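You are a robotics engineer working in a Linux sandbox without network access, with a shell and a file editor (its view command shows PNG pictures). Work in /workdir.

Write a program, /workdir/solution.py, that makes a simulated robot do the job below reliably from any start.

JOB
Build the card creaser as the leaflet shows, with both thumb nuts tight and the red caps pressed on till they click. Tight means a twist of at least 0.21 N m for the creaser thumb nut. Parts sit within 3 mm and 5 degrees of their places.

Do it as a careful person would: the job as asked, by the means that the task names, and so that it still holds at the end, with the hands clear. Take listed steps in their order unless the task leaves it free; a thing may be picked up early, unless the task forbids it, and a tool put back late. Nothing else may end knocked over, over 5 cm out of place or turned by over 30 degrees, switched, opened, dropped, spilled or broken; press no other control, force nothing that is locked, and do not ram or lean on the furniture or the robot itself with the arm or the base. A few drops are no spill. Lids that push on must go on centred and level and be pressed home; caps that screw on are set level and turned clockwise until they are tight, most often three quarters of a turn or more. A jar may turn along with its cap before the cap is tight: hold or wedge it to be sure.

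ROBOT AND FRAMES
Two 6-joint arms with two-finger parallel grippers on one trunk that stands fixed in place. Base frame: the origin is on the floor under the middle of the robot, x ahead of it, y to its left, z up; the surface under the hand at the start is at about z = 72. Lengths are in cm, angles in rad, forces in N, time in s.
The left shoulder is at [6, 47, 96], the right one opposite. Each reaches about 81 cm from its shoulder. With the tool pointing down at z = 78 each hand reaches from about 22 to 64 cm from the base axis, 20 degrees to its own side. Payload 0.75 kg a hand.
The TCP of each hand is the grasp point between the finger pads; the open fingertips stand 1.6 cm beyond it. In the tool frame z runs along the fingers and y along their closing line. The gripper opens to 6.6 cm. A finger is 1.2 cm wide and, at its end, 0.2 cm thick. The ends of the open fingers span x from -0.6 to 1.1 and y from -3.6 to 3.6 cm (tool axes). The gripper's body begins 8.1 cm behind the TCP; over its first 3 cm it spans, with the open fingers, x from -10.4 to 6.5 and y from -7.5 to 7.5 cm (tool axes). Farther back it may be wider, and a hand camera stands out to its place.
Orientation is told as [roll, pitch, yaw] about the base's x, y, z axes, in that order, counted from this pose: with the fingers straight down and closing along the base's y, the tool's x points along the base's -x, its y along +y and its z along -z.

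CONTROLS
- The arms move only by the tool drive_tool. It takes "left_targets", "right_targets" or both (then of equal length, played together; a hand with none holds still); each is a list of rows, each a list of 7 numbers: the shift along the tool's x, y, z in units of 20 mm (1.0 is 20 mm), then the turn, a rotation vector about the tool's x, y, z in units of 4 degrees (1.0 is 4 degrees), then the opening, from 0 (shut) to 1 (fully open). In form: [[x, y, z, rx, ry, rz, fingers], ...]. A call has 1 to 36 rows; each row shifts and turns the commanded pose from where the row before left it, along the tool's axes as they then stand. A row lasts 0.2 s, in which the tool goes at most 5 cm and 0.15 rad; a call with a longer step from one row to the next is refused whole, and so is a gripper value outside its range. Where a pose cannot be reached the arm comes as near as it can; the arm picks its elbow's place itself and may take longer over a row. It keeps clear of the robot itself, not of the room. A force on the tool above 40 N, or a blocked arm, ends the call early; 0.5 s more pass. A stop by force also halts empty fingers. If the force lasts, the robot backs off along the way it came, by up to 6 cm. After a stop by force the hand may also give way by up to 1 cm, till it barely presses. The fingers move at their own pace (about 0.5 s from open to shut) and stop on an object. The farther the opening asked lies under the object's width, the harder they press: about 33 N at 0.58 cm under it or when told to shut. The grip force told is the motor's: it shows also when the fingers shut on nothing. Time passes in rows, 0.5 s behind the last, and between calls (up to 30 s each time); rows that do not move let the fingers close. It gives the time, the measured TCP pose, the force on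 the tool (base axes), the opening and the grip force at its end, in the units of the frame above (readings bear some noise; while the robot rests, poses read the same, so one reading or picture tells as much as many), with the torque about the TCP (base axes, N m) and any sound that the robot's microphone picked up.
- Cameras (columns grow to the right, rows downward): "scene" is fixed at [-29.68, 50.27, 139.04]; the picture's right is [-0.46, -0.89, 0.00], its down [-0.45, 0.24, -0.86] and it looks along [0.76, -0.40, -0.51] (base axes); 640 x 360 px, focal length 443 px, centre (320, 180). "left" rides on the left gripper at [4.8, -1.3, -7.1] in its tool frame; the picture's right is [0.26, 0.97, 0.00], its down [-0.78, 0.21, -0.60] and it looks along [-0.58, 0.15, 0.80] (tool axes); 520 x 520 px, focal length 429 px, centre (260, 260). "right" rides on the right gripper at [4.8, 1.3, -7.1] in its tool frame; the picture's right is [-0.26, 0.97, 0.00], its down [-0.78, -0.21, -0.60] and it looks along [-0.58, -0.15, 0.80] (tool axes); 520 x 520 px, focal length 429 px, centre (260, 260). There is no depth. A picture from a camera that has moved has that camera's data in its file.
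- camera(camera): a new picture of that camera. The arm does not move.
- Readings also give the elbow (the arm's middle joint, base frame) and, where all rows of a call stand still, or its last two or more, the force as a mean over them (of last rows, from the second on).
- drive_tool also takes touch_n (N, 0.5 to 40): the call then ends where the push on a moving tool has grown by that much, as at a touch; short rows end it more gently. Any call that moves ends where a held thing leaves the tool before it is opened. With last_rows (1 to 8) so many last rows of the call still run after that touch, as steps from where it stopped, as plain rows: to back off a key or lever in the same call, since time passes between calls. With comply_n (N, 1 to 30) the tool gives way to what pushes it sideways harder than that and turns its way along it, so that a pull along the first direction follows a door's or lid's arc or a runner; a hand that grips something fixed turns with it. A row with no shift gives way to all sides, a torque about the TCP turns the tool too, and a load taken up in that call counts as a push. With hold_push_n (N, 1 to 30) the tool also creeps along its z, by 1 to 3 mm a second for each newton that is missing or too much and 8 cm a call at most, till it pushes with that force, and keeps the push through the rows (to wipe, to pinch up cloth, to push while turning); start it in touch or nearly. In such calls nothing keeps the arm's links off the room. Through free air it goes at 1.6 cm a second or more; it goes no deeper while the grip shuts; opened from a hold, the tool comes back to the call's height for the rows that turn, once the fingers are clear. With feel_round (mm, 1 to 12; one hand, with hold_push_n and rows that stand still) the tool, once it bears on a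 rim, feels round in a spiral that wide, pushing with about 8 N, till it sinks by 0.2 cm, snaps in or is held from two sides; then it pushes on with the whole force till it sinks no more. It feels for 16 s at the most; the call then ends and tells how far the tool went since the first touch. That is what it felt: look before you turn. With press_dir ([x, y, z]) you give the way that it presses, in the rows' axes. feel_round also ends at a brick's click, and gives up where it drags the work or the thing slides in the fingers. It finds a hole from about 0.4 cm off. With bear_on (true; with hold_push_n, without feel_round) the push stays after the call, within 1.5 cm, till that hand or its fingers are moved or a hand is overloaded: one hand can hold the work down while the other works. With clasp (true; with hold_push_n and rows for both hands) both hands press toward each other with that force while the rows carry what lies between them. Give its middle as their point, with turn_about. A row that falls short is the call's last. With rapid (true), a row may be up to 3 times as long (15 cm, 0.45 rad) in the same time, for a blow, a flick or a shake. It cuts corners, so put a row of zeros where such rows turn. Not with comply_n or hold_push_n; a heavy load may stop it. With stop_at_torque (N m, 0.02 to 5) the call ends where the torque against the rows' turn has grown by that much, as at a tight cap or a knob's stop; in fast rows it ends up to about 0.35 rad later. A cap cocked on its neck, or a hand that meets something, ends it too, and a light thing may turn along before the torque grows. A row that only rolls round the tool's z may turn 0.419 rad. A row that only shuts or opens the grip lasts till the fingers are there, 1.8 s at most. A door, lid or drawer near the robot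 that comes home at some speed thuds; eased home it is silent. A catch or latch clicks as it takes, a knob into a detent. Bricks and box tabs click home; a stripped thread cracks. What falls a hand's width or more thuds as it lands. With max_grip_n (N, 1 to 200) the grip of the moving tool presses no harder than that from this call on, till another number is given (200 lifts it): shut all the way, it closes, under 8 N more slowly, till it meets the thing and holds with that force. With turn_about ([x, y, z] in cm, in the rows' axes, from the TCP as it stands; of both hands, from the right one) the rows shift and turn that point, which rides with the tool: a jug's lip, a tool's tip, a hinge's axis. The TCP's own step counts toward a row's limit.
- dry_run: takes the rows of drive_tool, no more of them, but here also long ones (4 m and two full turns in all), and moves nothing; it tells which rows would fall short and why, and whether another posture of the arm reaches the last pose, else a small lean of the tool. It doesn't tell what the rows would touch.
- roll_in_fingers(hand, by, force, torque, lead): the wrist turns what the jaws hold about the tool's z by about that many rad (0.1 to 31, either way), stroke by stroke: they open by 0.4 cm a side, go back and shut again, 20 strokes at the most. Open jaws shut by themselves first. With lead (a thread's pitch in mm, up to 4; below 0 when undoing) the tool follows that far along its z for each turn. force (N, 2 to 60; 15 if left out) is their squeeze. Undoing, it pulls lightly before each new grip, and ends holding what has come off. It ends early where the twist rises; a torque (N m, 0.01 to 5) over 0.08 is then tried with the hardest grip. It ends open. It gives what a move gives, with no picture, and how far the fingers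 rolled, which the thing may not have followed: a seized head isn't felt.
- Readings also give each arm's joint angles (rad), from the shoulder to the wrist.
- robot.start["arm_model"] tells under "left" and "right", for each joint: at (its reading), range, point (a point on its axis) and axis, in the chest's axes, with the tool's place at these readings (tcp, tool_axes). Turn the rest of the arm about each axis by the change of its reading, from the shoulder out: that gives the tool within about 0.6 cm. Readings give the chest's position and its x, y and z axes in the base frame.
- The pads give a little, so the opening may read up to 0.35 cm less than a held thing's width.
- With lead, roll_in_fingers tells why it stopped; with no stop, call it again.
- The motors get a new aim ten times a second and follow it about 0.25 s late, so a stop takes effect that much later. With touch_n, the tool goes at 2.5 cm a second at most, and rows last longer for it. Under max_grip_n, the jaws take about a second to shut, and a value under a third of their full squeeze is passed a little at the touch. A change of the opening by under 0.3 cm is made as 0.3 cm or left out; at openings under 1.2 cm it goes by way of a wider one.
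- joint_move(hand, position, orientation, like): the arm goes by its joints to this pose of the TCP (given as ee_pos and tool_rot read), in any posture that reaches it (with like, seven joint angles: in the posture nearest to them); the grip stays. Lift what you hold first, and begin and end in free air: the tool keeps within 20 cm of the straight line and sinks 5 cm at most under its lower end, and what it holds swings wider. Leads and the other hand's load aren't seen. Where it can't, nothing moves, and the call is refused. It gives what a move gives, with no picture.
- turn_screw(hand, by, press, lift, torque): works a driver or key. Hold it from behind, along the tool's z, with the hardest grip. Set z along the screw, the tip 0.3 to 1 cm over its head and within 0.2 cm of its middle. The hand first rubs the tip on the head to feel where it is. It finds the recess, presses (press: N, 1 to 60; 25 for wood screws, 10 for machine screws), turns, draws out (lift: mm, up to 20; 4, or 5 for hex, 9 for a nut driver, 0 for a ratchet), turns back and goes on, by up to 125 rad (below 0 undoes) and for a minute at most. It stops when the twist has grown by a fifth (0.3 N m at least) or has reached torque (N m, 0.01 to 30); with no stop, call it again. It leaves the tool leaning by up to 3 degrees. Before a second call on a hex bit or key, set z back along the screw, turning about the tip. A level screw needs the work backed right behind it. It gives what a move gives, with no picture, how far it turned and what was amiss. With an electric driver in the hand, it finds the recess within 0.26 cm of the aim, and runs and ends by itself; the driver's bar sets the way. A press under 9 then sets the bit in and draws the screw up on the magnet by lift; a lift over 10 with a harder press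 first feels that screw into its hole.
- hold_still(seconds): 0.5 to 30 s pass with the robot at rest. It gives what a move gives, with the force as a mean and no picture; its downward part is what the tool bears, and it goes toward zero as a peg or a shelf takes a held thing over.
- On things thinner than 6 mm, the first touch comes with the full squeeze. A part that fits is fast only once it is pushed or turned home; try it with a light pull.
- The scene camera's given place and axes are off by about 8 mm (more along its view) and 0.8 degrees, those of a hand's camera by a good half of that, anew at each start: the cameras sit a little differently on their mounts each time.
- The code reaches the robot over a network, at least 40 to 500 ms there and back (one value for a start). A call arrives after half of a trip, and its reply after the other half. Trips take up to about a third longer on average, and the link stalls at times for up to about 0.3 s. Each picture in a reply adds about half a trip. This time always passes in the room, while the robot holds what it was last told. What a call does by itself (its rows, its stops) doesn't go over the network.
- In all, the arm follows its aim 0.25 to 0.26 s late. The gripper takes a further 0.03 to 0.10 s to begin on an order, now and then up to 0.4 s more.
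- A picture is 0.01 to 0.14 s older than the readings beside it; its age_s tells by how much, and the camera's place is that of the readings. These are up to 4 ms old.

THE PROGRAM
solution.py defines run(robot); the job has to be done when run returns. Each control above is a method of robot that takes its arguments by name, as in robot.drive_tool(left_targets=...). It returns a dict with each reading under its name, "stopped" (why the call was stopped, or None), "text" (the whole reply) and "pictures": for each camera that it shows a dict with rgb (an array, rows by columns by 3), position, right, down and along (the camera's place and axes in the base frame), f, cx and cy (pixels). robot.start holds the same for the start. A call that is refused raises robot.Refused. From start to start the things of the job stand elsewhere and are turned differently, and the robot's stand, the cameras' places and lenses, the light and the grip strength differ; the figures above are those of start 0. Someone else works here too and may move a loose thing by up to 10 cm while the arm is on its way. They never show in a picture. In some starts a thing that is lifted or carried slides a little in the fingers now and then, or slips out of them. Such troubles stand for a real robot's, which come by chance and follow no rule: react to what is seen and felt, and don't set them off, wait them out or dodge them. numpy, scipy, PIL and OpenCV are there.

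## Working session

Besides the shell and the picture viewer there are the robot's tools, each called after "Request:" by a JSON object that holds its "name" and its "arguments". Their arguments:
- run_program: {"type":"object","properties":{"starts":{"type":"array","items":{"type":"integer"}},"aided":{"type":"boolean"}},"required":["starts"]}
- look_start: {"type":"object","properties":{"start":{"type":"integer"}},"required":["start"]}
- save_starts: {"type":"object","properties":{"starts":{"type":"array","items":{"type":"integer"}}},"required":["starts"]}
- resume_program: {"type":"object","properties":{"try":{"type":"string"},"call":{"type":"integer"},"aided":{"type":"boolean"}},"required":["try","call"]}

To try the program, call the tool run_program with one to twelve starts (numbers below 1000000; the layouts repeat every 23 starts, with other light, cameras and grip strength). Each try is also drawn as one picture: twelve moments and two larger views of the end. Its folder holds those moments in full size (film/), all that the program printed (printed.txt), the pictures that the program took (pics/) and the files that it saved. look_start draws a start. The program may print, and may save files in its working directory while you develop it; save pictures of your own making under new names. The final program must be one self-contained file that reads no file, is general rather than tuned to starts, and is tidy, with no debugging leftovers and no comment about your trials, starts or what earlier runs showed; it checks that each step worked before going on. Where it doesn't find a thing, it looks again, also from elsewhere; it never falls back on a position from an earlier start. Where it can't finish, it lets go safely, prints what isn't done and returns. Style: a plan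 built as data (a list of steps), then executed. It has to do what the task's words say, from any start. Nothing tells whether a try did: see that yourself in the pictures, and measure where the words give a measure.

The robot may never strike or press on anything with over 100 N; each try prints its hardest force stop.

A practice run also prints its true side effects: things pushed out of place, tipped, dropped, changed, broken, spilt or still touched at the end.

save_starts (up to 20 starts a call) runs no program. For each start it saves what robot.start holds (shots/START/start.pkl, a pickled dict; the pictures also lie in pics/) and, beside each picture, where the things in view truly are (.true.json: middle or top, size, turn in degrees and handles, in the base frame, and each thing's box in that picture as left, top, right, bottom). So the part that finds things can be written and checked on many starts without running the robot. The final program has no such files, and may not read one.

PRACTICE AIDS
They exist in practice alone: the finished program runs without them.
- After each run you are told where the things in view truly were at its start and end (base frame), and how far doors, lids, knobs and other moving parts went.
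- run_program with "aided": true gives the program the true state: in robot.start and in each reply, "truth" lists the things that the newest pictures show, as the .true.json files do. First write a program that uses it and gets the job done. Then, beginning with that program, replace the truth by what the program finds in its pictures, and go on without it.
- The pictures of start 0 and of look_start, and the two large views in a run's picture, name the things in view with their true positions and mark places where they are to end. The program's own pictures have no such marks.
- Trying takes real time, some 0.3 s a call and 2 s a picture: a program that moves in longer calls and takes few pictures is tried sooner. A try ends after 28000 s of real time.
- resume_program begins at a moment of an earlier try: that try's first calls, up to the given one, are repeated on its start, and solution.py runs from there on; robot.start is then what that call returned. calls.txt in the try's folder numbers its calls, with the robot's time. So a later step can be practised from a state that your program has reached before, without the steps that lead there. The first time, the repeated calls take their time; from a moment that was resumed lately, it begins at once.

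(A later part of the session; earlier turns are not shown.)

```bash
cd /workdir && cat tr.sh tv.py dv.py dev/hooks.py dev/x5.py build.py; ls runs/037_start47 | head -50
```

```text
#!/bin/bash
# compact trace
sed -E 's/np.float64//g; s/\[ +/[/g; s/ +\]/]/g; s/ +/ /g; s/-0\. /0 /g; s/-0\.\]/0]/g; s/0\. /0 /g; s/0\.\]/0]/g; s/([ \[-])0\.([0-9])/\1.\2/g' "$@"
"""offline viewing of traced fits: python3 tv.py RUN call[:zoom] ..."""
from lib import *
import lib,io,sys
from dv import *
def loads(b):
    class U(pickle.Unpickler):
        def persistent_load(s,n): return getattr(lib,n,None)
    return U(io.BytesIO(b)).load()
def bench_of(run,name='*'):
    return loads(open(sorted(glob.glob(rundir(run)+f'/ck_{name}_*.pkl'))[0],'rb').read())
def first_call(run):
    return int(open(rundir(run)+'/calls.txt').read().split('\n')[-2].split()[0])-len(load(run)[0])+1
def view_at(run,i,b):
    L,_=load(run)
    while L[i][0]!='camera': i-=1
    h=L[i][1]['camera'];j=i
    while h+'_finger_gap' not in L[j][2]: j-=1
    b.arms[h].gap=L[j][2][h+'_finger_gap']
    v=View(with_rgb(run,i,L[i][2])['pictures'][h],b.arms[h]);v.truth=L[i][2].get('truth');return v
def notes(run): return [(i,t,loads(k)) for i,t,k in [n for n in load(run)[1] if len(n)==3 and isinstance(n[2],bytes)]]
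if __name__=='__main__':
    run=sys.argv[1];b=bench_of(run);N=notes(run);ims=[];off=first_call(run);lab=[]
    for a in sys.argv[2:]:
        i=int(a.split(':')[0])-off;v=view_at(run,i,b);im=canvas(v);z=float(a.split(':')[1]) if ':' in a else 1
        items=[(k['shape'],k['pose']) for j,t,k in N if j==i and 'shape' in k]
        im=overlay(v,items,z)
        if z>1:
            c=(v.project(items[0][1][:3,3]) if items else v.centre)*z;c=np.clip(c,260,520*z-260).astype(int);im=im[c[1]-260:c[1]+260,c[0]-260:c[0]+260]
        ims.append(im);lab.append(a)
    mont(ims,min(3,len(ims)),'v/a.png',1,lab)
import pickle,glob,cv2,numpy as np,os
from mont import mont
np.set_printoptions(precision=3,suppress=True,linewidth=200)
def rundir(n): return glob.glob(f'/workdir/runs/{n}*')[0] if not os.path.isdir(f'/workdir/runs/{n}') else f'/workdir/runs/{n}'
def load(n): return pickle.load(open(rundir(n)+'/log.pkl','rb'))
import functools
@functools.cache
def picmap(n):
    L,_=load(n);fs=sorted((f for f in glob.glob(rundir(n)+'/pics/*.png') if not os.path.basename(f).startswith('000')),key=lambda f:int(os.path.basename(f).split('_')[0]))
    idx=[i for i,l in enumerate(L) if l[0]=='camera'];return dict(zip(idx,fs[len(fs)-len(idx):]))
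def with_rgb(n,i,r):
    r=dict(r)
    if 'pictures' in r:
        r['pictures']={h:dict(p,rgb=cv2.imread(picmap(n)[i] if i else f'{rundir(n)}/pics/000_{h}.png')[...,::-1].copy()) for h,p in r['pictures'].items()}
    return r
class Fake:
    def __init__(s,start): s.start=start
def canvas(v,z=1): return cv2.resize(np.clip(v.image[...,::-1],0,255).astype(np.uint8),None,fx=z,fy=z,interpolation=cv2.INTER_CUBIC)
def dots(im,px,z=1,col=(0,255,0),r=6):
    for u in (px+0.5)*z-0.5:
        if np.abs(u).max()<1e4: cv2.circle(im,(int(round(u[0]*8)),int(round(u[1]*8))),r,col,-1,cv2.LINE_AA,3)
    return im
def overlay(v,items,z=1,im=None,col=(0,255,0)):
    import lib
    im=canvas(v,z) if im is None else im
    for shape,place in items:
        p,*_=lib.visible_edges(shape,place,v,(),4)
        dots(im,v.project(p),z,col)
    return im
import pickle as _pickle, time as _time, sys as _sys, io as _io, base64 as _b64, traceback as _tb
np.set_printoptions(precision=2, suppress=True, linewidth=250)
SAVED, FIRST_CALL, ROBOT = None, 0, None
def _strip(r):
    r = dict(r)
    if 'pictures' in r:
        r['pictures'] = {h: {k: v for k, v in p.items() if k != 'rgb'} for h, p in r['pictures'].items()}
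    return r
class Logged:
    def __init__(s, robot):
        global ROBOT
        ROBOT = s
        s._r = robot; s.start = robot.start; s.Refused = robot.Refused; s.log = [('start', {}, _strip(robot.start))]; s.notes = []; s.lines = []; s.clock = 0
    def __getattr__(s, name):
        if name.startswith('_'): raise AttributeError(name)
        def call(**k):
            try: r = getattr(s._r, name)(**k)
            except s.Refused as e:
                s.log.append((name, k, {'refused': str(e)})); raise
            s.log.append((name, k, _strip(r))); s.clock = r.get('clock', s.clock)
            if r.get('stopped') or any('heard' in key or 'reach' in key for key in r):
                trace('!', name, r.get('stopped'), [str(r[key])[:70] for key in r if 'heard' in key or 'reach' in key])
            return r
        return call
    def remark(s, *a): s.notes.append((len(s.log) - 1, *a))
    def save(s):
        _pickle.dump((s.log, s.notes), open('log.pkl', 'wb')); open('trace.txt', 'w').write('\n'.join(s.lines) + '\n')
def trace(*a, **k):
    ROBOT.lines.append(f'{FIRST_CALL + len(ROBOT.log) - 1} {ROBOT.clock:.0f}s ' + ' '.join(f'{x:.2f}' if isinstance(x, float) else str(x) for x in a))
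    if k: ROBOT.remark(a[0], _dumps(k))
def _dumps(thing):
    names = {id(v): n for n, v in globals().items() if isinstance(v, (Kind, Shape)) or (callable(v) and getattr(v, '__module__', None) == Arm.__module__)}
    names[id(ROBOT)] = 'ROBOT'
    class P(_pickle.Pickler):
        def persistent_id(s, o):
            if isinstance(o, View): return 'None'
            return names.get(id(o))
    f = _io.BytesIO(); P(f).dump(thing); return f.getvalue()
def checkpoint(bench, name):
    open(f'ck_{name}_{FIRST_CALL + len(ROBOT.log) - 1}.pkl', 'wb').write(_dumps(bench))
def restore():
    class U(_pickle.Unpickler):
        def persistent_load(s, n): return globals().get(n)
    bench = U(_io.BytesIO(_b64.b64decode(SAVED))).load()
    bench.sightings = []
    for arm in bench.arms.values(): arm.snapped = False
    if not hasattr(bench, 'placed'): bench.placed = None
    if not hasattr(bench, 'fitted'):
        bench.tried, bench.fitted, bench.leans = [], leaflet()[:bench.done], {1: 0 * X, -1: 0 * X}
        bench.fixed.append(Thing(PLATFORM, pose())); bench.remodel()
    return bench
_run = run
def run(robot):
    robot = Logged(robot)
    try:
        if not SAVED: return _run(robot)
        b = restore(); steps = leaflet(); b.fitted = steps[:len(b.fitted)]
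        for step in steps[len(b.fitted):STOP]:
            checkpoint(b, len(b.fitted))
            b.carry_out(step)
        checkpoint(b, len(b.fitted)); b.withdraw()
    except Setback as e:
        print('setback', e)
    except Exception:
        _tb.print_exc(limit=-3); trace(_tb.format_exc())
    finally:
        robot.save()
STOP = 99
"""python3 build.py            -> lib.py
python3 build.py final       -> clean solution.py
python3 build.py dev a b [ck=RUN:NAME] [set:X=1] -> solution.py with hooks + dev/a.py ... and an embedded checkpoint"""
import sys,glob,base64,re
src=''.join(open(f).read() for f in sorted(glob.glob('/workdir/src/*.py')))
open('/workdir/lib.py','w').write(src+'\n\ndef trace(*a,**k): pass\ndef checkpoint(*a): pass\n')
args=sys.argv[1:]
if args==['final']:
    open('/workdir/solution.py','w').write(''.join(l for l in src.splitlines(True) if not l.rstrip().endswith('#DEV')))
elif args:
    extra='\n\n'+open('/workdir/dev/hooks.py').read()
    for a in args:
        if a.startswith('ck='):
            run,name=a[3:].split(':');f=glob.glob(f'/workdir/runs/{run}*/ck_{name}_*.pkl')[0]
            extra+=f'\nSAVED = {base64.b64encode(open(f,"rb").read())!r}\nFIRST_CALL = {int(f.split("_")[-1][:-4])}\n';print(f)
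        elif a.startswith('set:'): extra+='\n'+a[4:]+'\n'
        elif a!='dev': extra+='\n\n'+open(f'/workdir/dev/{a}.py').read()
    open('/workdir/solution.py','w').write(src+extra)
calls.txt
ck_0_81.pkl
ck_stock_81.pkl
film
film.png
log.pkl
pics
printed.txt
solution.py
trace.txt
```

```bash
cd /workdir && ./tr.sh runs/037_start47/trace.txt | tail -40
```

```text
184 417s push 14 [-.01 -.04 .28 0] [.07 -.04 -.25 0 -.01 -.01] [-1.9 -2.1 0]
187 422s held .86 .73 189 [-.04 -.01 .06 0 .02 0]
190 431s push 15 [-.06 -.04 .34 0] [.22 -.2 -.28 .01 -.01 -.01] [0 -2.3 3.8]
192 438s setback the axle didn't go on
195 443s locate .70 163 [.05 -.02 -.01 0 0 0]
195 443s seat inf .00 0 .00 84.77
208 471s Traceback (most recent call last):
 File "solution.py", line 2075, in run
 if not SAVED: return _run(robot)
 ~~~~^^^^^^^
 File "solution.py", line 2011, in run
 builder.carry_out(step)
 ~~~~~~~~~~~~~~~~~^^^^^^
 File "solution.py", line 1972, in carry_out
 self.recover()
 ~~~~~~~~~~~~^^
 File "solution.py", line 1600, in recover
 self.search(part.kind, part.centre)
 ~~~~~~~~~~~^^^^^^^^^^^^^^^^^^^^^^^^
 File "solution.py", line 1586, in search
 found = find_parts(kind, views, low, high, self.ground, self.things(), 1)
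 File "solution.py", line 1001, in find_parts
 trials = [ways_to_lie(kind, seed, ground) for seed in colour_seeds(kind, views, low, high, count + 10)]
 ~~~~~~~~~~~~^^^^^^^^^^^^^^^^^^^^^^^^^^^^^^^^^^^^
 File "solution.py", line 914, in colour_seeds
 likeness, matches = np.mean([colour_map(kind, views, grid + z * Z) for z in levels], 0), []
 ~~~~~~~~~~^^^^^^^^^^^^^^^^^^^^^^^^^^^
 File "solution.py", line 904, in colour_map
 votes, weights = votes + weight * view.pick(view.likeness(kind), view.project(ground)), weights + weight
 ~~~~~~~~~~~~~^^^^^^
 File "solution.py", line 683, in likeness
 apart = np.min([(((tones - middle) / spread) ** 2).sum(-1) for middle, spread in np.float32(kind.tones)], 0)
 return _wrapreduction(a, np.minimum, 'min', axis, None, out,
 keepdims=keepdims, initial=initial, where=where)
 return ufunc.reduce(obj, axis, dtype, out, **passkwargs)
 ~~~~~~~~~~~~^^^^^^^^^^^^^^^^^^^^^^^^^^^^^^^^^^^^^
ValueError: zero-size array to reduction operation minimum which has no identity
```

```bash
cd /workdir && ./tr.sh runs/037_start47/trace.txt | head -32; for s in 46 48 49 50 51 52 53 54 55 56 57; do echo "--- $s"; ./tr.sh runs/037_start$s/trace.txt | grep -E "setback|shove|search| ! " | grep -v "torque" | cut -c1-130 | head -24; done
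```

```text
81 155s == left axle .00 right .74 1
85 176s examine axle .76 [.29 .19 -.06 .02 -.03 0]
88 181s examine axle .75 [-.22 -.07 .04 -.01 .03 0]
90 186s at pick [-.08 0 .03 0 .02 0] [-1.4 -1. 1.6]
91 187s gripped .86 33.10 [-.09 -.01 .04 .01 .01 0]
94 192s held .86 .85 175 [-.08 .05 .12 .01 .03 0]
94 192s seat .00 1.35 .00 .00 .85
97 198s held .86 .84 176 [-.02 -.01 .01 0 0 0]
97 198s creaser .89 179 [-.03 .06 -.05 0 0 0]
102 212s push 0 [-.05 0 .22 0] [.16 .05 -.33 .01 0 0] [-1.4 -.5 3.4]
105 221s push 1 [-.03 -.01 .29 0] [.15 .09 -.21 .02 .01 0] [-3. -4.3 3.1]
112 236s push 2 [-.02 -.02 .32 0] [.08 .08 -.33 -.01 -.01 0] [-1.8 -1.5 3.1]
115 241s held .86 .83 174 [.02 0 -.01 -.01 -.02 0]
117 249s push 3 [.05 -.02 .38 0] [.02 .19 -.09 .02 -.01 0] [-2.3 -2.7 4.9]
124 268s push 4 [-.08 .02 .31 0] [.1 -.03 -.3 .01 .01 0] [-2.6 -2.3 2.4]
128 279s push 5 [-.04 .03 .32 .01] [.18 .27 -.09 .03 .01 .01] [-4.4 -6.6 7.]
134 296s push 6 [-.01 .03 .18 0] [.07 .13 -.28 0 -.01 0] [-3.1 -4.6 4.7]
137 301s held .86 .83 176 [.01 0 0 0 .01 0]
142 312s push 7 [-.01 .02 .21 0] [.13 .02 -.3 .02 .01 0] [-2.1 -2.1 4.7]
148 326s push 8 [.02 .03 .31 0] [.09 .26 -.29 -.01 -.01 0] [-1.6 -1.8 5.9]
155 342s push 9 [-.03 -.04 .2 0] [-.11 -.18 -.09 .01 .01 0] [-3.3 -5.7 7.8]
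160 354s push 10 [.04 -.02 .15 0] [.28 .27 -.16 0 -.01 0] [-1.8 -3.4 7.8]
163 359s held .86 .73 188 [.17 .04 .14 .01 .07 0]
169 376s push 11 [-.1 .01 .34 0] [-.13 .14 -.27 .02 -.01 0] [-1.1 -1.3 1.3]
176 394s push 12 [.1 -.08 .2 0] [.35 -.04 -.27 0 0 0] [-3.8 -5.3 7.7]
180 404s push 13 [-.02 -.02 .25 0] [-.01 .23 -.27 .01 .02 0] [-3.8 -5.3 7.4]
184 417s push 14 [-.01 -.04 .28 0] [.07 -.04 -.25 0 -.01 -.01] [-1.9 -2.1 0]
187 422s held .86 .73 189 [-.04 -.01 .06 0 .02 0]
190 431s push 15 [-.06 -.04 .34 0] [.22 -.2 -.28 .01 -.01 -.01] [0 -2.3 3.8]
192 438s setback the axle didn't go on
195 443s locate .70 163 [.05 -.02 -.01 0 0 0]
195 443s seat inf .00 0 .00 84.77
--- 46
104 228s shove bridge 5.01 inf
113 262s shoved [.17 -.04 .68 0 -.01 0] [5.6 3.5 -1.7]
123 277s search bridge [((1.02), array([64.04, -12.76, 73.03]))]
123 277s shove bridge 9.50 inf
130 302s shoved [-.04 .09 -.13 0 0 0] [-7.4 -3. 2.5]
140 318s search bridge [((0.99), array([64.55, -12.66, 72.47]))]
140 318s shove bridge 6.98 inf
149 350s shoved [-.05 -.15 -.29 -.01 .01 -.01] [-7.7 -4.8 2.4]
159 366s search bridge [((1.0), array([64.55, -12.66, 72.48]))]
159 366s shove bridge 7.47 inf
168 397s shoved [-.04 .08 -.16 -.01 0 0] [-6.6 -4. 2.]
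178 413s search bridge [((1.0), array([64.52, -12.67, 72.47]))]
336 771s setback the ring can't be put anywhere as it is held
661 1572s setback the ring stuck on its way down
768 1830s setback the creaser isn't where it was
877 2092s shove bridge 5.79 inf
884 2117s shoved [.01 .2 -.09 .01 0 -.01] [-8. -4.8 1.7]
894 2133s search bridge [((1.0), array([64.53, -12.65, 72.47]))]
912 2170s shove bridge 6.51 inf
919 2196s shoved [-.14 .1 -.14 0 0 -.01] [-7.5 -4. 2.2]
929 2212s search bridge [((1.0), array([64.53, -12.66, 72.46]))]
932 2217s shove bridge 8.64 inf
942 2252s shoved [.15 -.14 .02 0 0 0] [-7.3 -3.9 2.3]
952 2268s search bridge [((1.0), array([64.55, -12.66, 72.48]))]
--- 48
82 153s shove ring inf 3.41
1072 2611s ! drive_tool stopped in row 15 (right hand): the held thing left the tool; the commanded pose is now the measured one [
1089 2642s ! drive_tool None ["row 1 (row 1: the arm can't take that pose from this posture; short by"]
1089 2642s setback the right arm was stopped on its way
1178 2820s ! drive_tool None ['snap']
1233 2928s ! drive_tool None ['snap']
--- 49
109 229s shove bridge 5.96 inf
120 272s shoved [-.09 .33 -.1 0 .01 0] [-6.9 3.9 3.7]
130 287s search bridge [((1.02), array([63.28, 2.16, 73.61]))]
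130 287s shove bridge 9.96 inf
138 320s shoved [-.14 -.15 -.22 0 0 0] [8. 6.7 -3.3]
149 344s search bridge [((0.99), array([63.07, 2.54, 73.67]))]
149 344s shove bridge inf inf
637 1476s setback the creaser isn't where it was
777 1811s shove bridge inf inf
777 1811s setback no bridge was found that the arms can bring to its place
783 1821s shove bridge inf inf
783 1821s setback no bridge was found that the arms can bring to its place
789 1830s shove bridge inf inf
789 1830s setback no bridge was found that the arms can bring to its place
795 1840s shove bridge inf inf
795 1840s setback no bridge was found that the arms can bring to its place
801 1850s shove bridge inf inf
801 1850s setback no bridge was found that the arms can bring to its place
807 1860s shove bridge inf inf
807 1860s setback no bridge was found that the arms can bring to its place
813 1869s shove bridge inf inf
813 1869s setback no bridge was found that the arms can bring to its place
819 1878s shove bridge inf inf
819 1878s setback no bridge was found that the arms can bring to its place
--- 50
466 1005s setback the ring isn't where it was
478 1024s search ring [((1.06), array([33.74, 21.47, 73.84]))]
902 2114s ! drive_tool stopped in row 21 (left hand): the held thing left the tool; the commanded pose is now the measured one []
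907 2124s setback the nut is lost from sight
925 2169s ! drive_tool stopped in row 8 (left hand): the held thing left the tool; the commanded pose is now the measured one []
930 2180s setback the nut is lost from sight
1161 2804s ! drive_tool None ['snap']
1284 3102s setback the cap didn't go on
1301 3148s setback the cap isn't where it was
1315 3180s search cap [((0.79), array([28.05, -15.28, 73.81]))]
1322 3209s setback the cap lies otherwise than it seemed to
1443 3495s setback the cap didn't go on
1463 3556s setback the cap isn't where it was
1475 3580s search cap [((0.77), array([24.89, .11, 73.93]))]
1475 3580s shove cap 1.64 inf
1487 3636s shoved [.2 .18 0 0 0 0] [3.2 5.4 -1.8]
1497 3654s search cap [((0.88), array([24.11, -6.87, 73.98]))]
1503 3676s setback the cap lies otherwise than it seemed to
1616 3954s setback the cap didn't go on
1723 4240s setback the cap didn't go on
--- 51
82 165s shove ring inf 3.24
82 165s shove bridge 6.09 3.35
208 520s setback the ring stuck on its way down
296 751s setback the wheel hasn't come to its place
418 1062s setback the wheel hasn't come to its place
 self.search(part.kind, part.centre)
 File "solution.py", line 1586, in search
--- 52
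969 2284s ! drive_tool stopped in row 22 (right hand): the held thing left the tool; the commanded pose is now the measured one []
1008 2348s ! drive_tool stopped in row 6 (right hand): the held thing left the tool; the commanded pose is now the measured one []
1024 2375s ! drive_tool stopped in row 3 (right hand): the held thing left the tool; the commanded pose is now the measured one []
1024 2375s setback the right arm was stopped on its way
1048 2453s setback the nut is lost from sight
1066 2502s ! drive_tool stopped in row 16 (right hand): the held thing left the tool; the commanded pose is now the measured one [
1124 2611s ! drive_tool None ['snap']
1171 2702s ! drive_tool None ['snap']
--- 53
152 346s setback the ring isn't where it was
165 376s search ring [((1.05), array([30.21, 3.96, 73.77]))]
630 1536s ! drive_tool stopped in row 6 (right hand): the held thing left the tool; the commanded pose is now the measured one []
630 1536s setback the nut isn't in the fingers
642 1558s search nut [((0.72), array([46.02, -15.14, 74.79]))]
991 2654s ! drive_tool None ['snap']
1060 2817s ! drive_tool None ['snap']
1117 2964s setback the guide hasn't come to its place
1129 2990s search guide [((0.94), array([28.71, -7.6 , 73.35]))]
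1129 2990s shove guide 9.14 inf
1136 3020s shoved [-.14 -.08 -.22 0 0 .01] [2.8 5.5 -2.6]
 self.search(part.kind, part.centre)
 File "solution.py", line 1586, in search
--- 54
82 177s shove nut inf 8
82 177s shove bridge inf 3.00
405 1029s setback the ring isn't where it was
419 1064s search ring [((1.01), array([62.63, 18.73, 73.78]))]
728 1877s setback the bridge lies otherwise than it seemed to
777 2002s setback the creaser isn't where it was
867 2211s setback the creaser isn't where it was
1212 3080s ! drive_tool stopped in row 23 (left hand): the held thing left the tool; the commanded pose is now the measured one []
1217 3092s setback the nut is lost from sight
1234 3141s ! drive_tool stopped in row 22 (left hand): the held thing left the tool; the commanded pose is now the measured one []
1239 3153s setback the nut is lost from sight
1266 3228s ! drive_tool stopped in row 17 (left hand): the held thing left the tool; the commanded pose is now the measured one []
1271 3239s setback the nut is lost from sight
1479 3824s ! drive_tool stopped in row 13 (right hand): the held thing left the tool; the commanded pose is now the measured one [
1484 3838s setback the nut is lost from sight
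1497 3872s ! drive_tool stopped in row 23 (right hand): the held thing left the tool; the commanded pose is now the measured one [
1504 3889s ! drive_tool stopped in row 6 (right hand): the arm was blocked (hand on something outside); the commanded pose is now 
1504 3889s setback the right arm was stopped on its way
1520 3933s ! drive_tool stopped in row 23 (right hand): the held thing left the tool; the commanded pose is now the measured one [
1525 3944s setback the nut is lost from sight
1540 3986s ! drive_tool stopped in row 24 (right hand): the held thing left the tool; the commanded pose is now the measured one [
1546 4002s ! drive_tool stopped in row 12 (right hand): the arm was blocked (hand on something outside); the commanded pose is now
1546 4002s setback the right arm was stopped on its way
1580 4074s setback the cap isn't where it was
--- 55
519 1135s setback the creaser isn't where it was
676 1476s setback the bridge stuck on its way down
827 1829s ! drive_tool None ['thud']
832 1843s setback the nut is lost from sight
846 1870s setback the nut hasn't come to its place
858 1891s search nut [((0.68), array([45.57, -2.19, 73.55]))]
995 2258s setback the nut is lost from sight
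1054 2418s shove nut 10.00 inf
1059 2444s setback the nut isn't where it was
1072 2469s search nut [((0.51), array([45.02, -2.4 , 73.97]))]
1075 2490s setback the nut isn't where it was
1087 2513s search nut [((0.69), array([44.92, -2.42, 74.07]))]
1087 2513s shove nut 3.43 inf
1091 2539s setback the nut isn't where it was
1104 2564s search nut [((0.52), array([45.11, -2.18, 74.56]))]
1104 2564s shove nut 4.30 inf
1108 2589s setback the nut isn't where it was
1121 2614s search nut [((0.55), array([45.09, -2.47, 73.91]))]
1121 2614s shove nut 5.54 inf
1125 2641s setback the nut isn't where it was
 self.search(part.kind, part.centre)
 File "solution.py", line 1586, in search
--- 56
81 155s shove bridge 3.27 2.41
195 441s setback the ring hasn't come to its place
234 534s setback the ring hasn't come to its place
 self.search(part.kind, part.centre)
 File "solution.py", line 1586, in search
--- 57
1020 2420s setback the cap lies otherwise than it seemed to
1063 2515s ! drive_tool None ['snap']
1097 2603s setback the cap isn't where it was
1109 2627s search cap [((0.71), array([50.63, -27.28, 74.24]))]
1115 2649s setback the cap lies otherwise than it seemed to
1191 2816s ! drive_tool None ['snap']
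1240 2923s setback the guide hasn't come to its place
1252 2943s search guide [((0.93), array([28.51, -19.25, 74.1]))]
```

```bash
cd /workdir && export OMP_NUM_THREADS=1 && python3 build.py && python3 tv.py 037_start47 97 115 115:3 163:3 187:3 195
```

```text
(no output)
```

View /workdir/v/a.png

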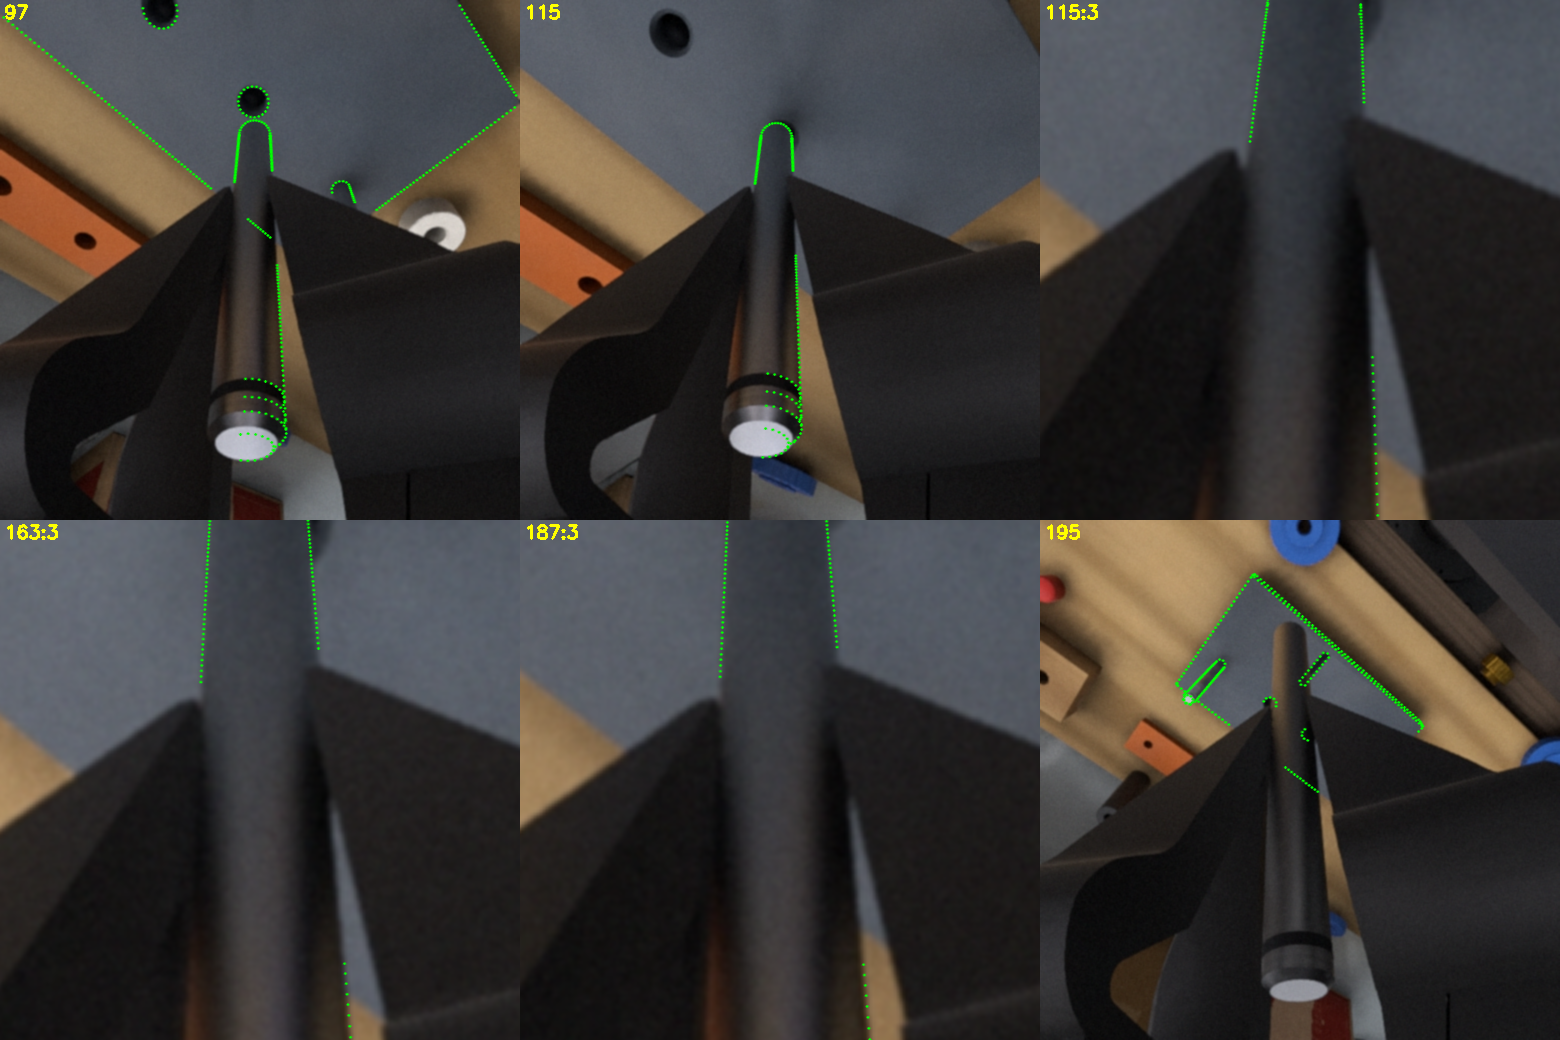

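```bash
cd /workdir && for s in 46 48 49 50 51 52 53 54 55 56 57; do echo "--- $s"; ./tr.sh runs/037_start$s/trace.txt | awk '/== ring of layer 1/{exit} /== left axle/{p=1} p' | grep -E "==|push|lowered|check|tip" | cut -c1-110; done
```

```text
--- 46
178 413s == left axle .06 right 9.75 1
199 462s push 0 [.01 -.04 .25 0] [-.04 .08 -.66 -.01 -.01 0] [-1. -2.5 1.1]
200 463s lowered [.01 .01 .15 0 0 0] [-1.3 -1.3 1.2] .00
204 469s check .79 204 1.00 [.03 -.03 .09 0 0 0]
204 469s tip 1 .57 197 [.08 -.02]
204 469s == right axle .01 right .29 1
228 521s push 0 [-.01 .03 .31 0] [-.01 .06 -.68 -.01 -.01 0] [.9 -.2 2.]
229 523s lowered [.05 -.04 .19 0 0 -.01] [-1.8 -1.1 5.5] .04
233 529s check .78 201 1.00 [.02 .05 .07 .01 0 0]
233 529s tip -1 .63 194 [.04 .02]
--- 48
82 153s == left axle .00 right .45 1
107 224s push 0 [-.01 -.04 .27 0] [.05 -.04 -.68 0 .01 0] [-1.3 -2.2 1.6]
108 226s lowered [.03 -.01 .04 0 .01 0] [.1 -1.6 1.6] 0
112 232s check .80 195 1.00 [-.02 .07 .06 0 0 0]
112 232s tip 1 .57 181 [-.02 .1]
112 232s == right axle .01 right .45 1
136 276s push 0 [-.05 -.02 .29 0] [.14 .07 -.09 .02 0 0] [0 -1.1 3.6]
143 294s push 1 [-.01 0 .3 0] [.1 .02 -.46 .02 0 0] [-.1 0 .3]
144 295s lowered [.05 .12 .1 0 0 0] [2.1 1.1 9.7] 0
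150 304s check .84 173 1.00 [-.02 .03 .19 0 -.01 0]
150 304s tip -1 .61 151 [0 .05]
--- 49
149 344s == left axle .65 right 29.89 1
173 402s push 0 [.09 -.15 .26 -.01] [.22 .05 -.14 .01 -.01 -.01] [-4.2 -5.1 5.1]
180 419s push 1 [.11 .05 .36 0] [.17 .12 -.15 0 0 0] [-4.8 -6.6 4.4]
182 429s push 2 [.05 .02 .22 -.01] [.13 .1 -.66 0 0 0] [-2.3 -3.4 2.]
183 431s lowered [.14 .12 .17 0 0 0] [0 -.1 1.8] .02
189 440s check .80 167 1.00 [.03 .05 .05 -.01 .01 0]
189 440s tip 1 .64 187 [.11 .12]
189 440s == right axle .56 right 19.78 1
211 487s push 0 [.02 -.04 .26 0] [.08 .01 -.63 0 0 0] [-.6 -1.4 1.4]
212 489s lowered [.12 .03 .18 0 0 -.01] [.1 -.2 1.7] .03
217 496s check .80 143 1.00 [.07 0 .11 .01 0 0]
217 496s tip -1 .60 173 [.12 .04]
--- 50
81 147s == left axle .09 right 10.08 1
111 223s push 0 [-.01 -.02 .39 0] [.14 0 -.16 0 -.01 0] [-.1 -.4 1.5]
113 233s push 1 [.01 .03 .43 0] [0 .05 -.32 0 -.02 0] [-2.7 -2.3 .4]
119 252s push 2 [-.03 .02 .2 0] [.05 .19 -.26 0 -.01 .01] [-3.3 -7.6 5.]
128 274s push 3 [-.03 -.02 .5 0] [-.09 .09 -.25 -.01 0 0] [-3.3 -4.1 2.9]
132 285s push 4 [-.02 -.04 .33 0] [.11 .15 -.19 -.01 -.01 0] [.8 2.8 2.5]
137 300s push 5 [.01 -.04 .13 -.01] [.17 .35 -.19 0 -.01 -.01] [-.4 .5 5.4]
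140 311s push 6 [-.07 .01 .27 0] [-.14 .15 -.13 -.01 0 0] [-.9 -2.4 4.4]
147 330s push 7 [.03 .02 .35 0] [.07 .04 -.65 0 .01 0] [-2.9 -3.5 .3]
148 332s lowered [.1 .15 .31 .01 0 0] [-.7 -.8 .1] .16
149 334s lowered [.02 .1 -.06 .01 0 0] [5.2 8.6 -1.1] 0
155 343s check .82 205 1.00 [.03 .06 .02 0 0 0]
155 343s tip 1 .65 195 [.06 .09]
155 343s == right axle .02 right .18 1
177 389s push 0 [-.06 -.04 .31 0] [-.03 .07 -.25 0 0 0] [-.1 -.2 3.4]
180 399s push 1 [-.03 -.03 .46 0] [.04 .07 -.27 0 -.01 0] [.1 -.8 2.5]
187 414s push 2 [-.17 -.04 .33 0] [-.06 .01 -.39 -.01 0 0] [-2. -3. 1.]
188 416s lowered [-.03 .04 -.02 -.01 0 0] [-1.2 -1.3 3.3] 0
192 422s check .80 198 1.00 [.02 .04 .08 .01 0 0]
192 422s tip -1 .59 190 [.04 .03]
--- 51
82 165s == left axle 5.51 right 50.04 1
113 265s push 0 [-.02 .02 .36 0] [.1 .02 -.17 .01 -.01 .01] [-4.8 -7. 5.4]
116 279s push 1 [-.04 -.05 .3 0] [-.03 .06 .02 .02 .01 0] [-4.5 -6.2 5.4]
122 301s push 2 [.04 .03 .45 0] [.03 .16 -.12 -.02 -.02 .01] [-4.6 -5.1 2.4]
131 322s push 3 [-.12 .08 .16 .01] [-.1 .36 .06 .02 -.02 .01] [-2.9 -2.9 5.1]
138 342s push 4 [.08 -.1 .23 0] [.07 -.02 -.12 .01 .01 .01] [-4.3 -5.7 6.3]
144 358s push 5 [-.03 -.03 .23 0] [-.07 .09 -.78 -.02 -.01 0] [-4.1 -5.7 2.3]
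145 360s lowered [.07 .03 .11 0 0 .01] [-3.2 -1.9 5.2] 0
151 371s check .66 100 1.00 [0 0 .07 -.01 .01 0]
151 371s tip 1 .63 165 [.15 .06]
151 371s == right axle 2.99 right 40.04 1
175 427s push 0 [-.05 -.04 .23 0] [.05 .03 -.21 0 -.01 0] [-1.8 -3.6 3.]
177 438s push 1 [-.02 .05 .41 0] [-.01 .03 -.51 -.01 -.01 0] [.3 .2 1.4]
178 440s lowered [.04 -.04 .06 -.01 0 0] [-3. -2. 3.2] 0
182 446s check .66 64 1.00 [.05 -.09 .14 0 .02 0]
182 446s tip -1 .61 115 [.23 -.01]
--- 52
82 151s == left axle .00 right .08 1
109 221s push 0 [.02 -.02 .31 0] [.17 .07 -.12 0 0 0] [-4.6 -3. 3.2]
114 237s push 1 [.03 .01 .21 0] [.03 .05 -.55 0 0 0] [-3.6 -2.9 1.3]
115 238s lowered [.08 .11 .05 0 0 0] [-1.9 -.9 .3] 0
121 246s check .79 194 1.00 [-.03 .09 -.01 -.01 0 0]
121 246s tip 1 .56 178 [-.03 .15]
121 246s == right axle .01 right .08 1
145 294s push 0 [.02 .01 .35 0] [.22 -.06 -.02 .01 -.01 -.01] [-3.8 -2.6 7.4]
152 312s push 1 [.06 .02 .41 0] [.31 .25 -.01 0 -.01 0] [.1 -1.3 8.8]
156 322s push 2 [-.01 .06 .42 .01] [-.01 .13 -.23 -.02 0 .01] [-4.2 -1.6 2.]
164 338s push 3 [0 -.02 .35 0] [.02 -.04 -.14 .01 0 0] [-3.1 -3.4 4.5]
171 354s push 4 [.08 .14 .52 0] [.3 .31 .06 0 -.01 0] [-1. .2 7.5]
178 372s push 5 [-.16 -.12 .04 0] [.05 0 -.44 .01 .01 0] [-.5 -.6 1.8]
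179 374s lowered [-.05 .05 .09 0 0 0] [-.8 -.4 4.3] 0
183 379s check .81 198 1.00 [-.04 .08 .09 0 -.01 0]
183 379s tip -1 .59 185 [-.06 .1]
--- 53
81 173s == left axle .07 right 10.02 1
105 242s push 0 [.04 .01 .29 0] [.08 .08 -.31 0 -.01 0] [-4.7 -5.6 3.]
111 260s push 1 [.02 -.04 .3 0] [0 .08 -.46 -.02 0 0] [-.5 -.5 1.3]
112 262s lowered [.1 -.01 .05 0 0 0] [-.1 .2 1.2] 0
118 272s check .78 208 1.00 [.01 .1 .08 0 0 0]
118 272s tip 1 .60 193 [.03 .16]
118 272s == right axle .00 right .28 1
139 322s push 0 [-.03 -.04 .25 0] [-.06 0 -.63 -.01 -.01 0] [-2.8 -3.4 1.1]
140 323s lowered [.14 .08 .16 0 0 0] [-6.3 -5.7 .8] .01
146 333s check .71 198 1.00 [.03 .1 .07 0 -.01 0]
146 333s tip -1 .59 185 [0 .09]
--- 54
82 177s == left axle .59 right 19.94 1
106 266s push 0 [-.04 .02 .34 0] [-.04 .01 -.43 -.01 0 0] [-3.2 -3.3 1.5]
107 268s lowered [.03 -.02 .07 0 0 0] [2.3 2.9 8.9] 0
111 275s check .85 211 1.00 [.05 .04 .01 0 0 0]
111 275s tip 1 .67 190 [.06 .04]
111 275s == right axle .57 right 19.95 1
130 321s push 0 [.03 .01 .35 0] [.12 .09 -.17 .01 .01 0] [-.9 -1.6 2.9]
137 342s push 1 [-.03 -.02 .41 0] [-.09 .11 -.31 -.01 -.02 0] [-.8 -.5 2.]
144 364s push 2 [-.02 0 .33 -.01] [.13 -.06 -.57 .01 .02 0] [-2.5 -3.1 .1]
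145 366s lowered [-.12 .04 .04 0 0 .01] [3.8 1.5 6.9] 0
151 375s check .85 163 1.00 [.06 0 .06 0 0 0]
151 375s tip -1 .66 171 [.09 0]
--- 55
82 158s == left axle .00 right .29 1
115 243s push 0 [-.03 .02 .22 0] [-.03 .01 -.65 -.01 -.01 0] [-2.4 -3.1 .6]
116 245s lowered [.05 -.04 .1 0 .01 0] [-3.8 -5.6 3.3] 0
120 252s check .75 210 1.00 [.04 .09 -.09 -.01 0 0]
120 252s tip 1 .55 212 [.03 .1]
120 252s == right axle .01 right .29 1
151 315s push 0 [-.03 -.03 .25 .01] [0 .01 -.68 0 -.01 .01] [1.3 .8 1.]
152 317s lowered [.02 -.02 .12 0 0 0] [-3.6 -4.1 2.3] 0
156 323s check .76 219 1.00 [0 .06 .09 .01 0 0]
156 323s tip -1 .55 215 [-.01 .03]
--- 56
81 155s == left axle .07 right 9.72 1
114 242s push 0 [0 -.06 .39 0] [-.04 -.11 -.86 -.02 .01 0] [-5.4 -6. -1.4]
115 244s lowered [.11 .11 .09 0 0 0] [6.3 5.9 -.9] 0
120 251s check .77 123 1.00 [.08 -.01 -.05 .01 .02 0]
120 251s tip 1 .43 75 [0 0]
120 251s == right axle .01 right .28 1
142 304s push 0 [.02 0 .43 0] [.11 .06 -.05 0 .01 0] [-5.3 -5.8 4.]
144 313s push 1 [-.02 -.02 .38 .01] [.04 -.03 -.31 0 .02 0] [-2.9 -2.3 .9]
146 322s push 2 [-.02 -.01 .41 0] [.05 -.01 -.48 -.01 .02 0] [-4.6 -5.6 .2]
147 324s lowered [-.01 .08 .13 0 0 0] [4. 4.9 -.7] 0
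153 333s check .75 204 1.00 [-.02 -.03 .1 -.01 0 0]
153 333s tip -1 .58 194 [.01 .05]
--- 57
85 164s == left axle .00 right .14 1
108 226s push 0 [.02 .02 .22 -.01] [.14 .04 -.29 0 -.01 -.01] [-2.6 -.4 5.8]
110 234s push 1 [-.02 .02 .29 -.01] [.18 .09 -.22 .01 0 0] [-.9 -.2 5.3]
112 242s push 2 [-.05 0 .34 0] [.22 0 -.26 .01 0 0] [-3.8 -1.6 3.6]
119 256s push 3 [-.04 .05 .24 -.01] [.02 .15 -.16 0 -.01 -.01] [-1.8 -1.1 4.7]
125 270s push 4 [.04 -.02 .32 0] [.01 .09 -.26 -.01 -.01 0] [-1.5 -2.4 3.5]
130 282s push 5 [.01 .03 .36 0] [.13 .11 -.52 0 .01 0] [-2.7 -2.1 1.7]
131 284s lowered [.08 .05 .02 0 0 0] [.8 1. 9.6] 0
137 292s check .80 194 1.00 [0 .08 .07 0 -.01 0]
137 292s tip 1 .58 181 [0 .11]
137 292s == right axle .01 right .14 1
158 333s push 0 [.01 -.02 .27 0] [-.03 -.05 -.69 -.01 0 0] [-1.5 -1.3 2.2]
159 335s lowered [.02 -.06 .09 0 0 0] [-.1 .4 8.1] 0
163 340s check .74 196 1.00 [.01 .08 .12 .01 -.01 0]
163 340s tip -1 .56 182 [0 .09]
```

```bash
cd /workdir && ./tr.sh runs/037_start51/trace.txt | awk '$1>=182 && $1<=300' | grep -vE "examine|at pick|gripped" | cut -c1-120; echo; ./tr.sh runs/037_start56/trace.txt | awk '$1>=153 && $1<=240' | grep -vE "examine|at pick|gripped" | cut -c1-120
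```

```text
182 446s creaser .81 160 [-.06 .1 -.1 0 0 -.02]
182 446s check .66 64 1.00 [.05 -.09 .14 0 .02 0]
182 446s tip -1 .61 115 [.23 -.01]
182 446s == ring of layer 1 2.31 left 2.65 1
195 476s held 2.62 .74 130 [-.14 .05 .24 -.02 .08 -.01]
195 476s seat 1.33 9.11 .00 .50 33.28
199 491s held 2.62 .79 134 [-.03 .06 .06 -.01 -.01 -.01]
199 491s creaser .85 229 [.05 .06 -.02 0 0 0]
202 498s push 0 [0 .01 .38 0] [.17 .03 -.97 .01 0 0] [-3.1 5.2 .6]
203 501s lowered [.32 -.05 6.15 0 -.01 0] [1.2 -1.4 4.3] .56
204 504s lowered [.19 .01 4.32 -.01 -.02 0] [1.4 -.6 5.5] .77
205 506s lowered [.21 -.13 2.28 0 0 0] [-.1 3. 5.2] .79
206 509s lowered [.16 -.04 .49 -.01 -.01 0] [4.1 -3.5 7.3] 1.04
208 520s setback the ring stuck on its way down
212 531s locate .78 208 [0 0 .02 0 0 0]
212 531s seat .72 .00 -.70 .00 6.66
215 540s held 2.62 .83 137 [.08 -.04 -.3 -.03 -.05 -.02]
217 544s put [.15 .01 .05 0 -.01 .01] [-1.5 .6 .8]
219 548s == ring of layer 1 2.41 left 29.92 1
231 573s held 2.70 .89 115 [.01 .03 -.05 0 -.01 0]
231 573s seat 1.43 9.11 .00 .50 30.74
235 590s held 2.62 .85 133 [.08 .02 .09 -.03 .17 -.02]
235 590s seat 1.88 9.11 .00 3.02 20.97
240 612s held 2.62 .83 133 [.01 -.01 -.05 0 -.01 0]
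240 612s creaser .72 446 [.03 .01 -.02 0 0 0]
247 632s push 0 [-.06 .77 -1. 0] [.26 .63 -1.24 .01 .01 0] [.1 .4 .4]
248 636s lowered [-.58 .18 1.05 .02 .03 0] [1.5 -.6 1.4] 0
249 638s lowered [0 .1 -.1 0 .01 0] [-.6 1.2 1.4] 0
254 646s creaser .61 616 [.03 .03 .01 0 0 0]
254 646s check .77 66 .48 [.13 -.32 .11 .03 -.03 0]
254 646s tip -1 .38 137 [.23 -.01]
254 646s == wheel of layer 1 1.59 left 11.04 1
266 672s held 5.05 .63 357 [-.01 -.08 -.05 -.01 0 0]
266 672s seat 1.36 9.15 .00 2.01 11.93
269 681s held 5.05 .64 356 [.01 0 -.01 0 0 0]
269 681s creaser .59 224 [.02 -.01 .02 0 0 0]
275 697s push 0 [.01 .03 .26 0] [.2 .08 -.3 0 0 .01] [-1.3 .8 1.1]
279 709s push 1 [-.01 .02 .26 0] [.05 .04 -.9 0 .01 0] [-5.7 3.5 -.2]
280 712s lowered [.15 -.03 4.23 0 0 0] [-2.6 2. .6] .05
281 714s lowered [.13 -.05 2.26 0 0 0] [1.6 -1.7 1.5] .12
282 717s lowered [.04 -.05 .04 0 0 0] [.8 -.9 1.9] 0
286 724s creaser .57 585 [-.03 .01 0 0 0 0]
286 724s check .73 184 .86 [-.09 0 .91 .01 -.02 0]
289 733s creaser .60 646 [-.02 -.02 -.03 0 0 0]
289 733s check .76 187 .83 [-.09 .02 .86 -.04 -.11 0]
292 740s creaser .57 723 [-.01 .01 -.04 0 0 0]
292 740s check .76 189 .81 [-.07 .07 .83 -.04 -.11 0]
296 751s creaser .68 714 [-.03 .04 .02 0 0 0]
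296 751s check .70 138 .85 [-.11 .02 .88 -.04 -.11 0]
296 751s setback the wheel hasn't come to its place
299 758s locate .66 363 [0 -.02 0 0 0 0]
299 758s == wheel of layer 1 1.69 left 10.08 1

153 333s creaser .68 350 [.06 .02 0 0 0 0]
153 333s check .75 204 1.00 [-.02 -.03 .1 -.01 0 0]
153 333s tip -1 .58 194 [.01 .05]
153 333s == ring of layer 1 2.78 left 20.30 1
166 365s held 2.69 .88 140 [-.01 .02 -.05 0 -.01 0]
166 365s seat 2.04 9.11 .00 3.02 20.20
170 376s held 2.69 .86 142 [.01 0 -.01 -.01 .01 0]
170 376s creaser .70 417 [-.01 -.01 .06 0 0 0]
175 392s push 0 [.01 -.03 .29 0] [.16 -.03 -.36 -.01 -.01 0] [.4 -.8 1.9]
176 394s lowered [-.11 .09 3.21 .01 .01 0] [-3. 3.8 .5] 0
177 397s lowered [.07 -.12 1.21 0 0 0] [-.7 .6 .2] .04
178 399s lowered [.01 -.09 .12 0 0 0] [.2 -1. 1.1] .02
184 410s creaser .62 613 [-.04 .01 .05 0 0 0]
184 410s check .77 65 .82 [-.03 -.01 .38 0 -.01 0]
188 423s creaser .76 445 [-.02 -.02 -.04 0 0 0]
188 423s check .84 41 .94 [.19 .09 .51 .01 -.06 0]
191 430s creaser .52 596 [-.04 -.04 .02 0 0 0]
191 430s check .58 27 .87 [.01 -.14 -.17 .03 .01 0]
195 441s creaser .66 445 [-.05 -.03 -.03 0 0 0]
195 441s check .83 41 .94 [.13 -.18 .57 0 -.05 0]
195 441s setback the ring hasn't come to its place
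198 447s locate .64 269 [-.05 -.01 -.01 0 0 0]
198 447s == ring of layer 1 2.81 left 19.56 1
211 479s held 2.62 .67 146 [.1 -.04 -.08 .01 .04 0]
211 479s seat 2.62 9.11 .00 4.03 22.73
214 484s held 2.62 .73 147 [-.02 .01 .08 -.02 -.04 .01]
214 484s creaser .51 191 [-.07 .02 0 0 -.01 .01]
217 492s push 0 [0 .01 .31 0] [.04 -.08 -.59 .01 .01 0] [-5.6 7.7 -.3]
218 494s lowered [-.13 .14 1.91 .01 0 0] [2.5 -3.1 1.9] 0
219 497s lowered [0 -.05 .24 .01 .01 0] [-5.3 6.2 1.8] .09
223 503s creaser .64 316 [.09 .07 .06 0 0 0]
223 503s check .00 1 .00 [0 0 0 0 0 0]
227 517s creaser .67 440 [.03 .01 -.04 0 0 0]
227 517s check .68 38 .57 [.17 .14 .38 .02 -.01 0]
230 523s creaser .50 601 [-.01 -.02 0 0 0 0]
230 523s check .58 26 .86 [-.04 -.14 -.16 .03 .01 0]
234 534s creaser .67 448 [.01 -.05 -.01 0 0 0]
234 534s check .69 39 .40 [.16 -.16 .36 .01 -.01 0]
234 534s setback the ring hasn't come to its place
237 541s locate .58 265 [0 0 0 0 0 0]
```

```bash
cd /workdir && export OMP_NUM_THREADS=1 && python3 tv.py 037_start51 212 240 254 269 286 292
```

```text
(no output)
```

View /workdir/v/a.png

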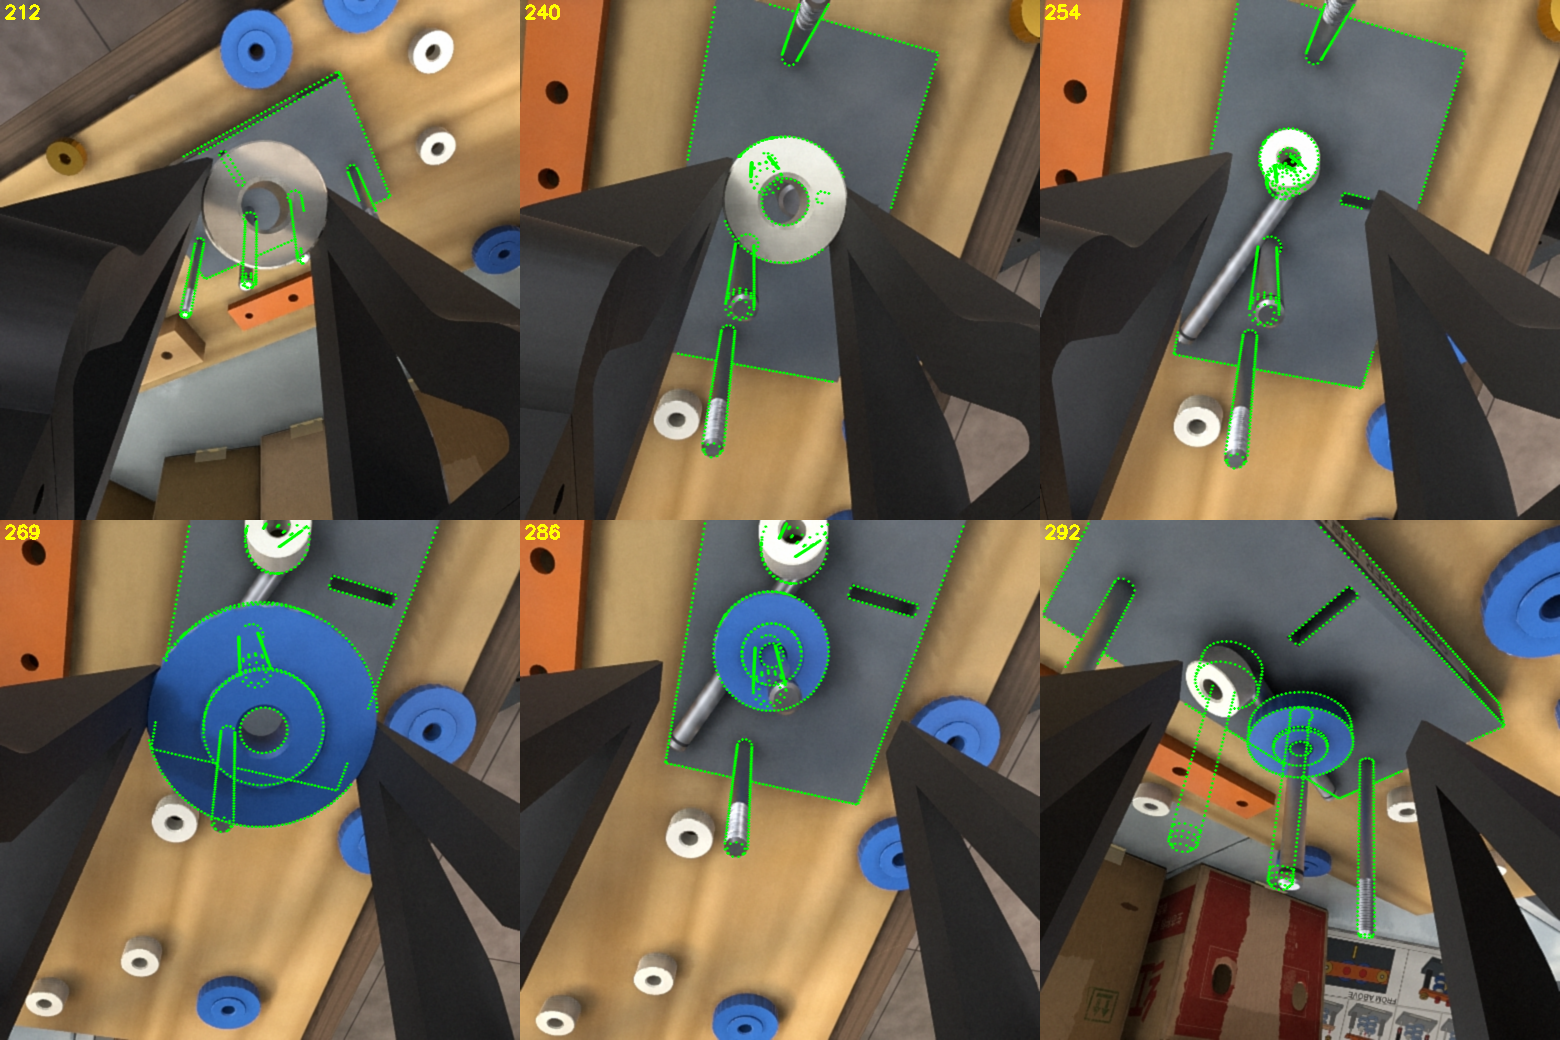

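```bash
cd /workdir && export OMP_NUM_THREADS=1 && python3 tv.py 037_start56 153 170 184 188 191 195
```

```text
(no output)
```

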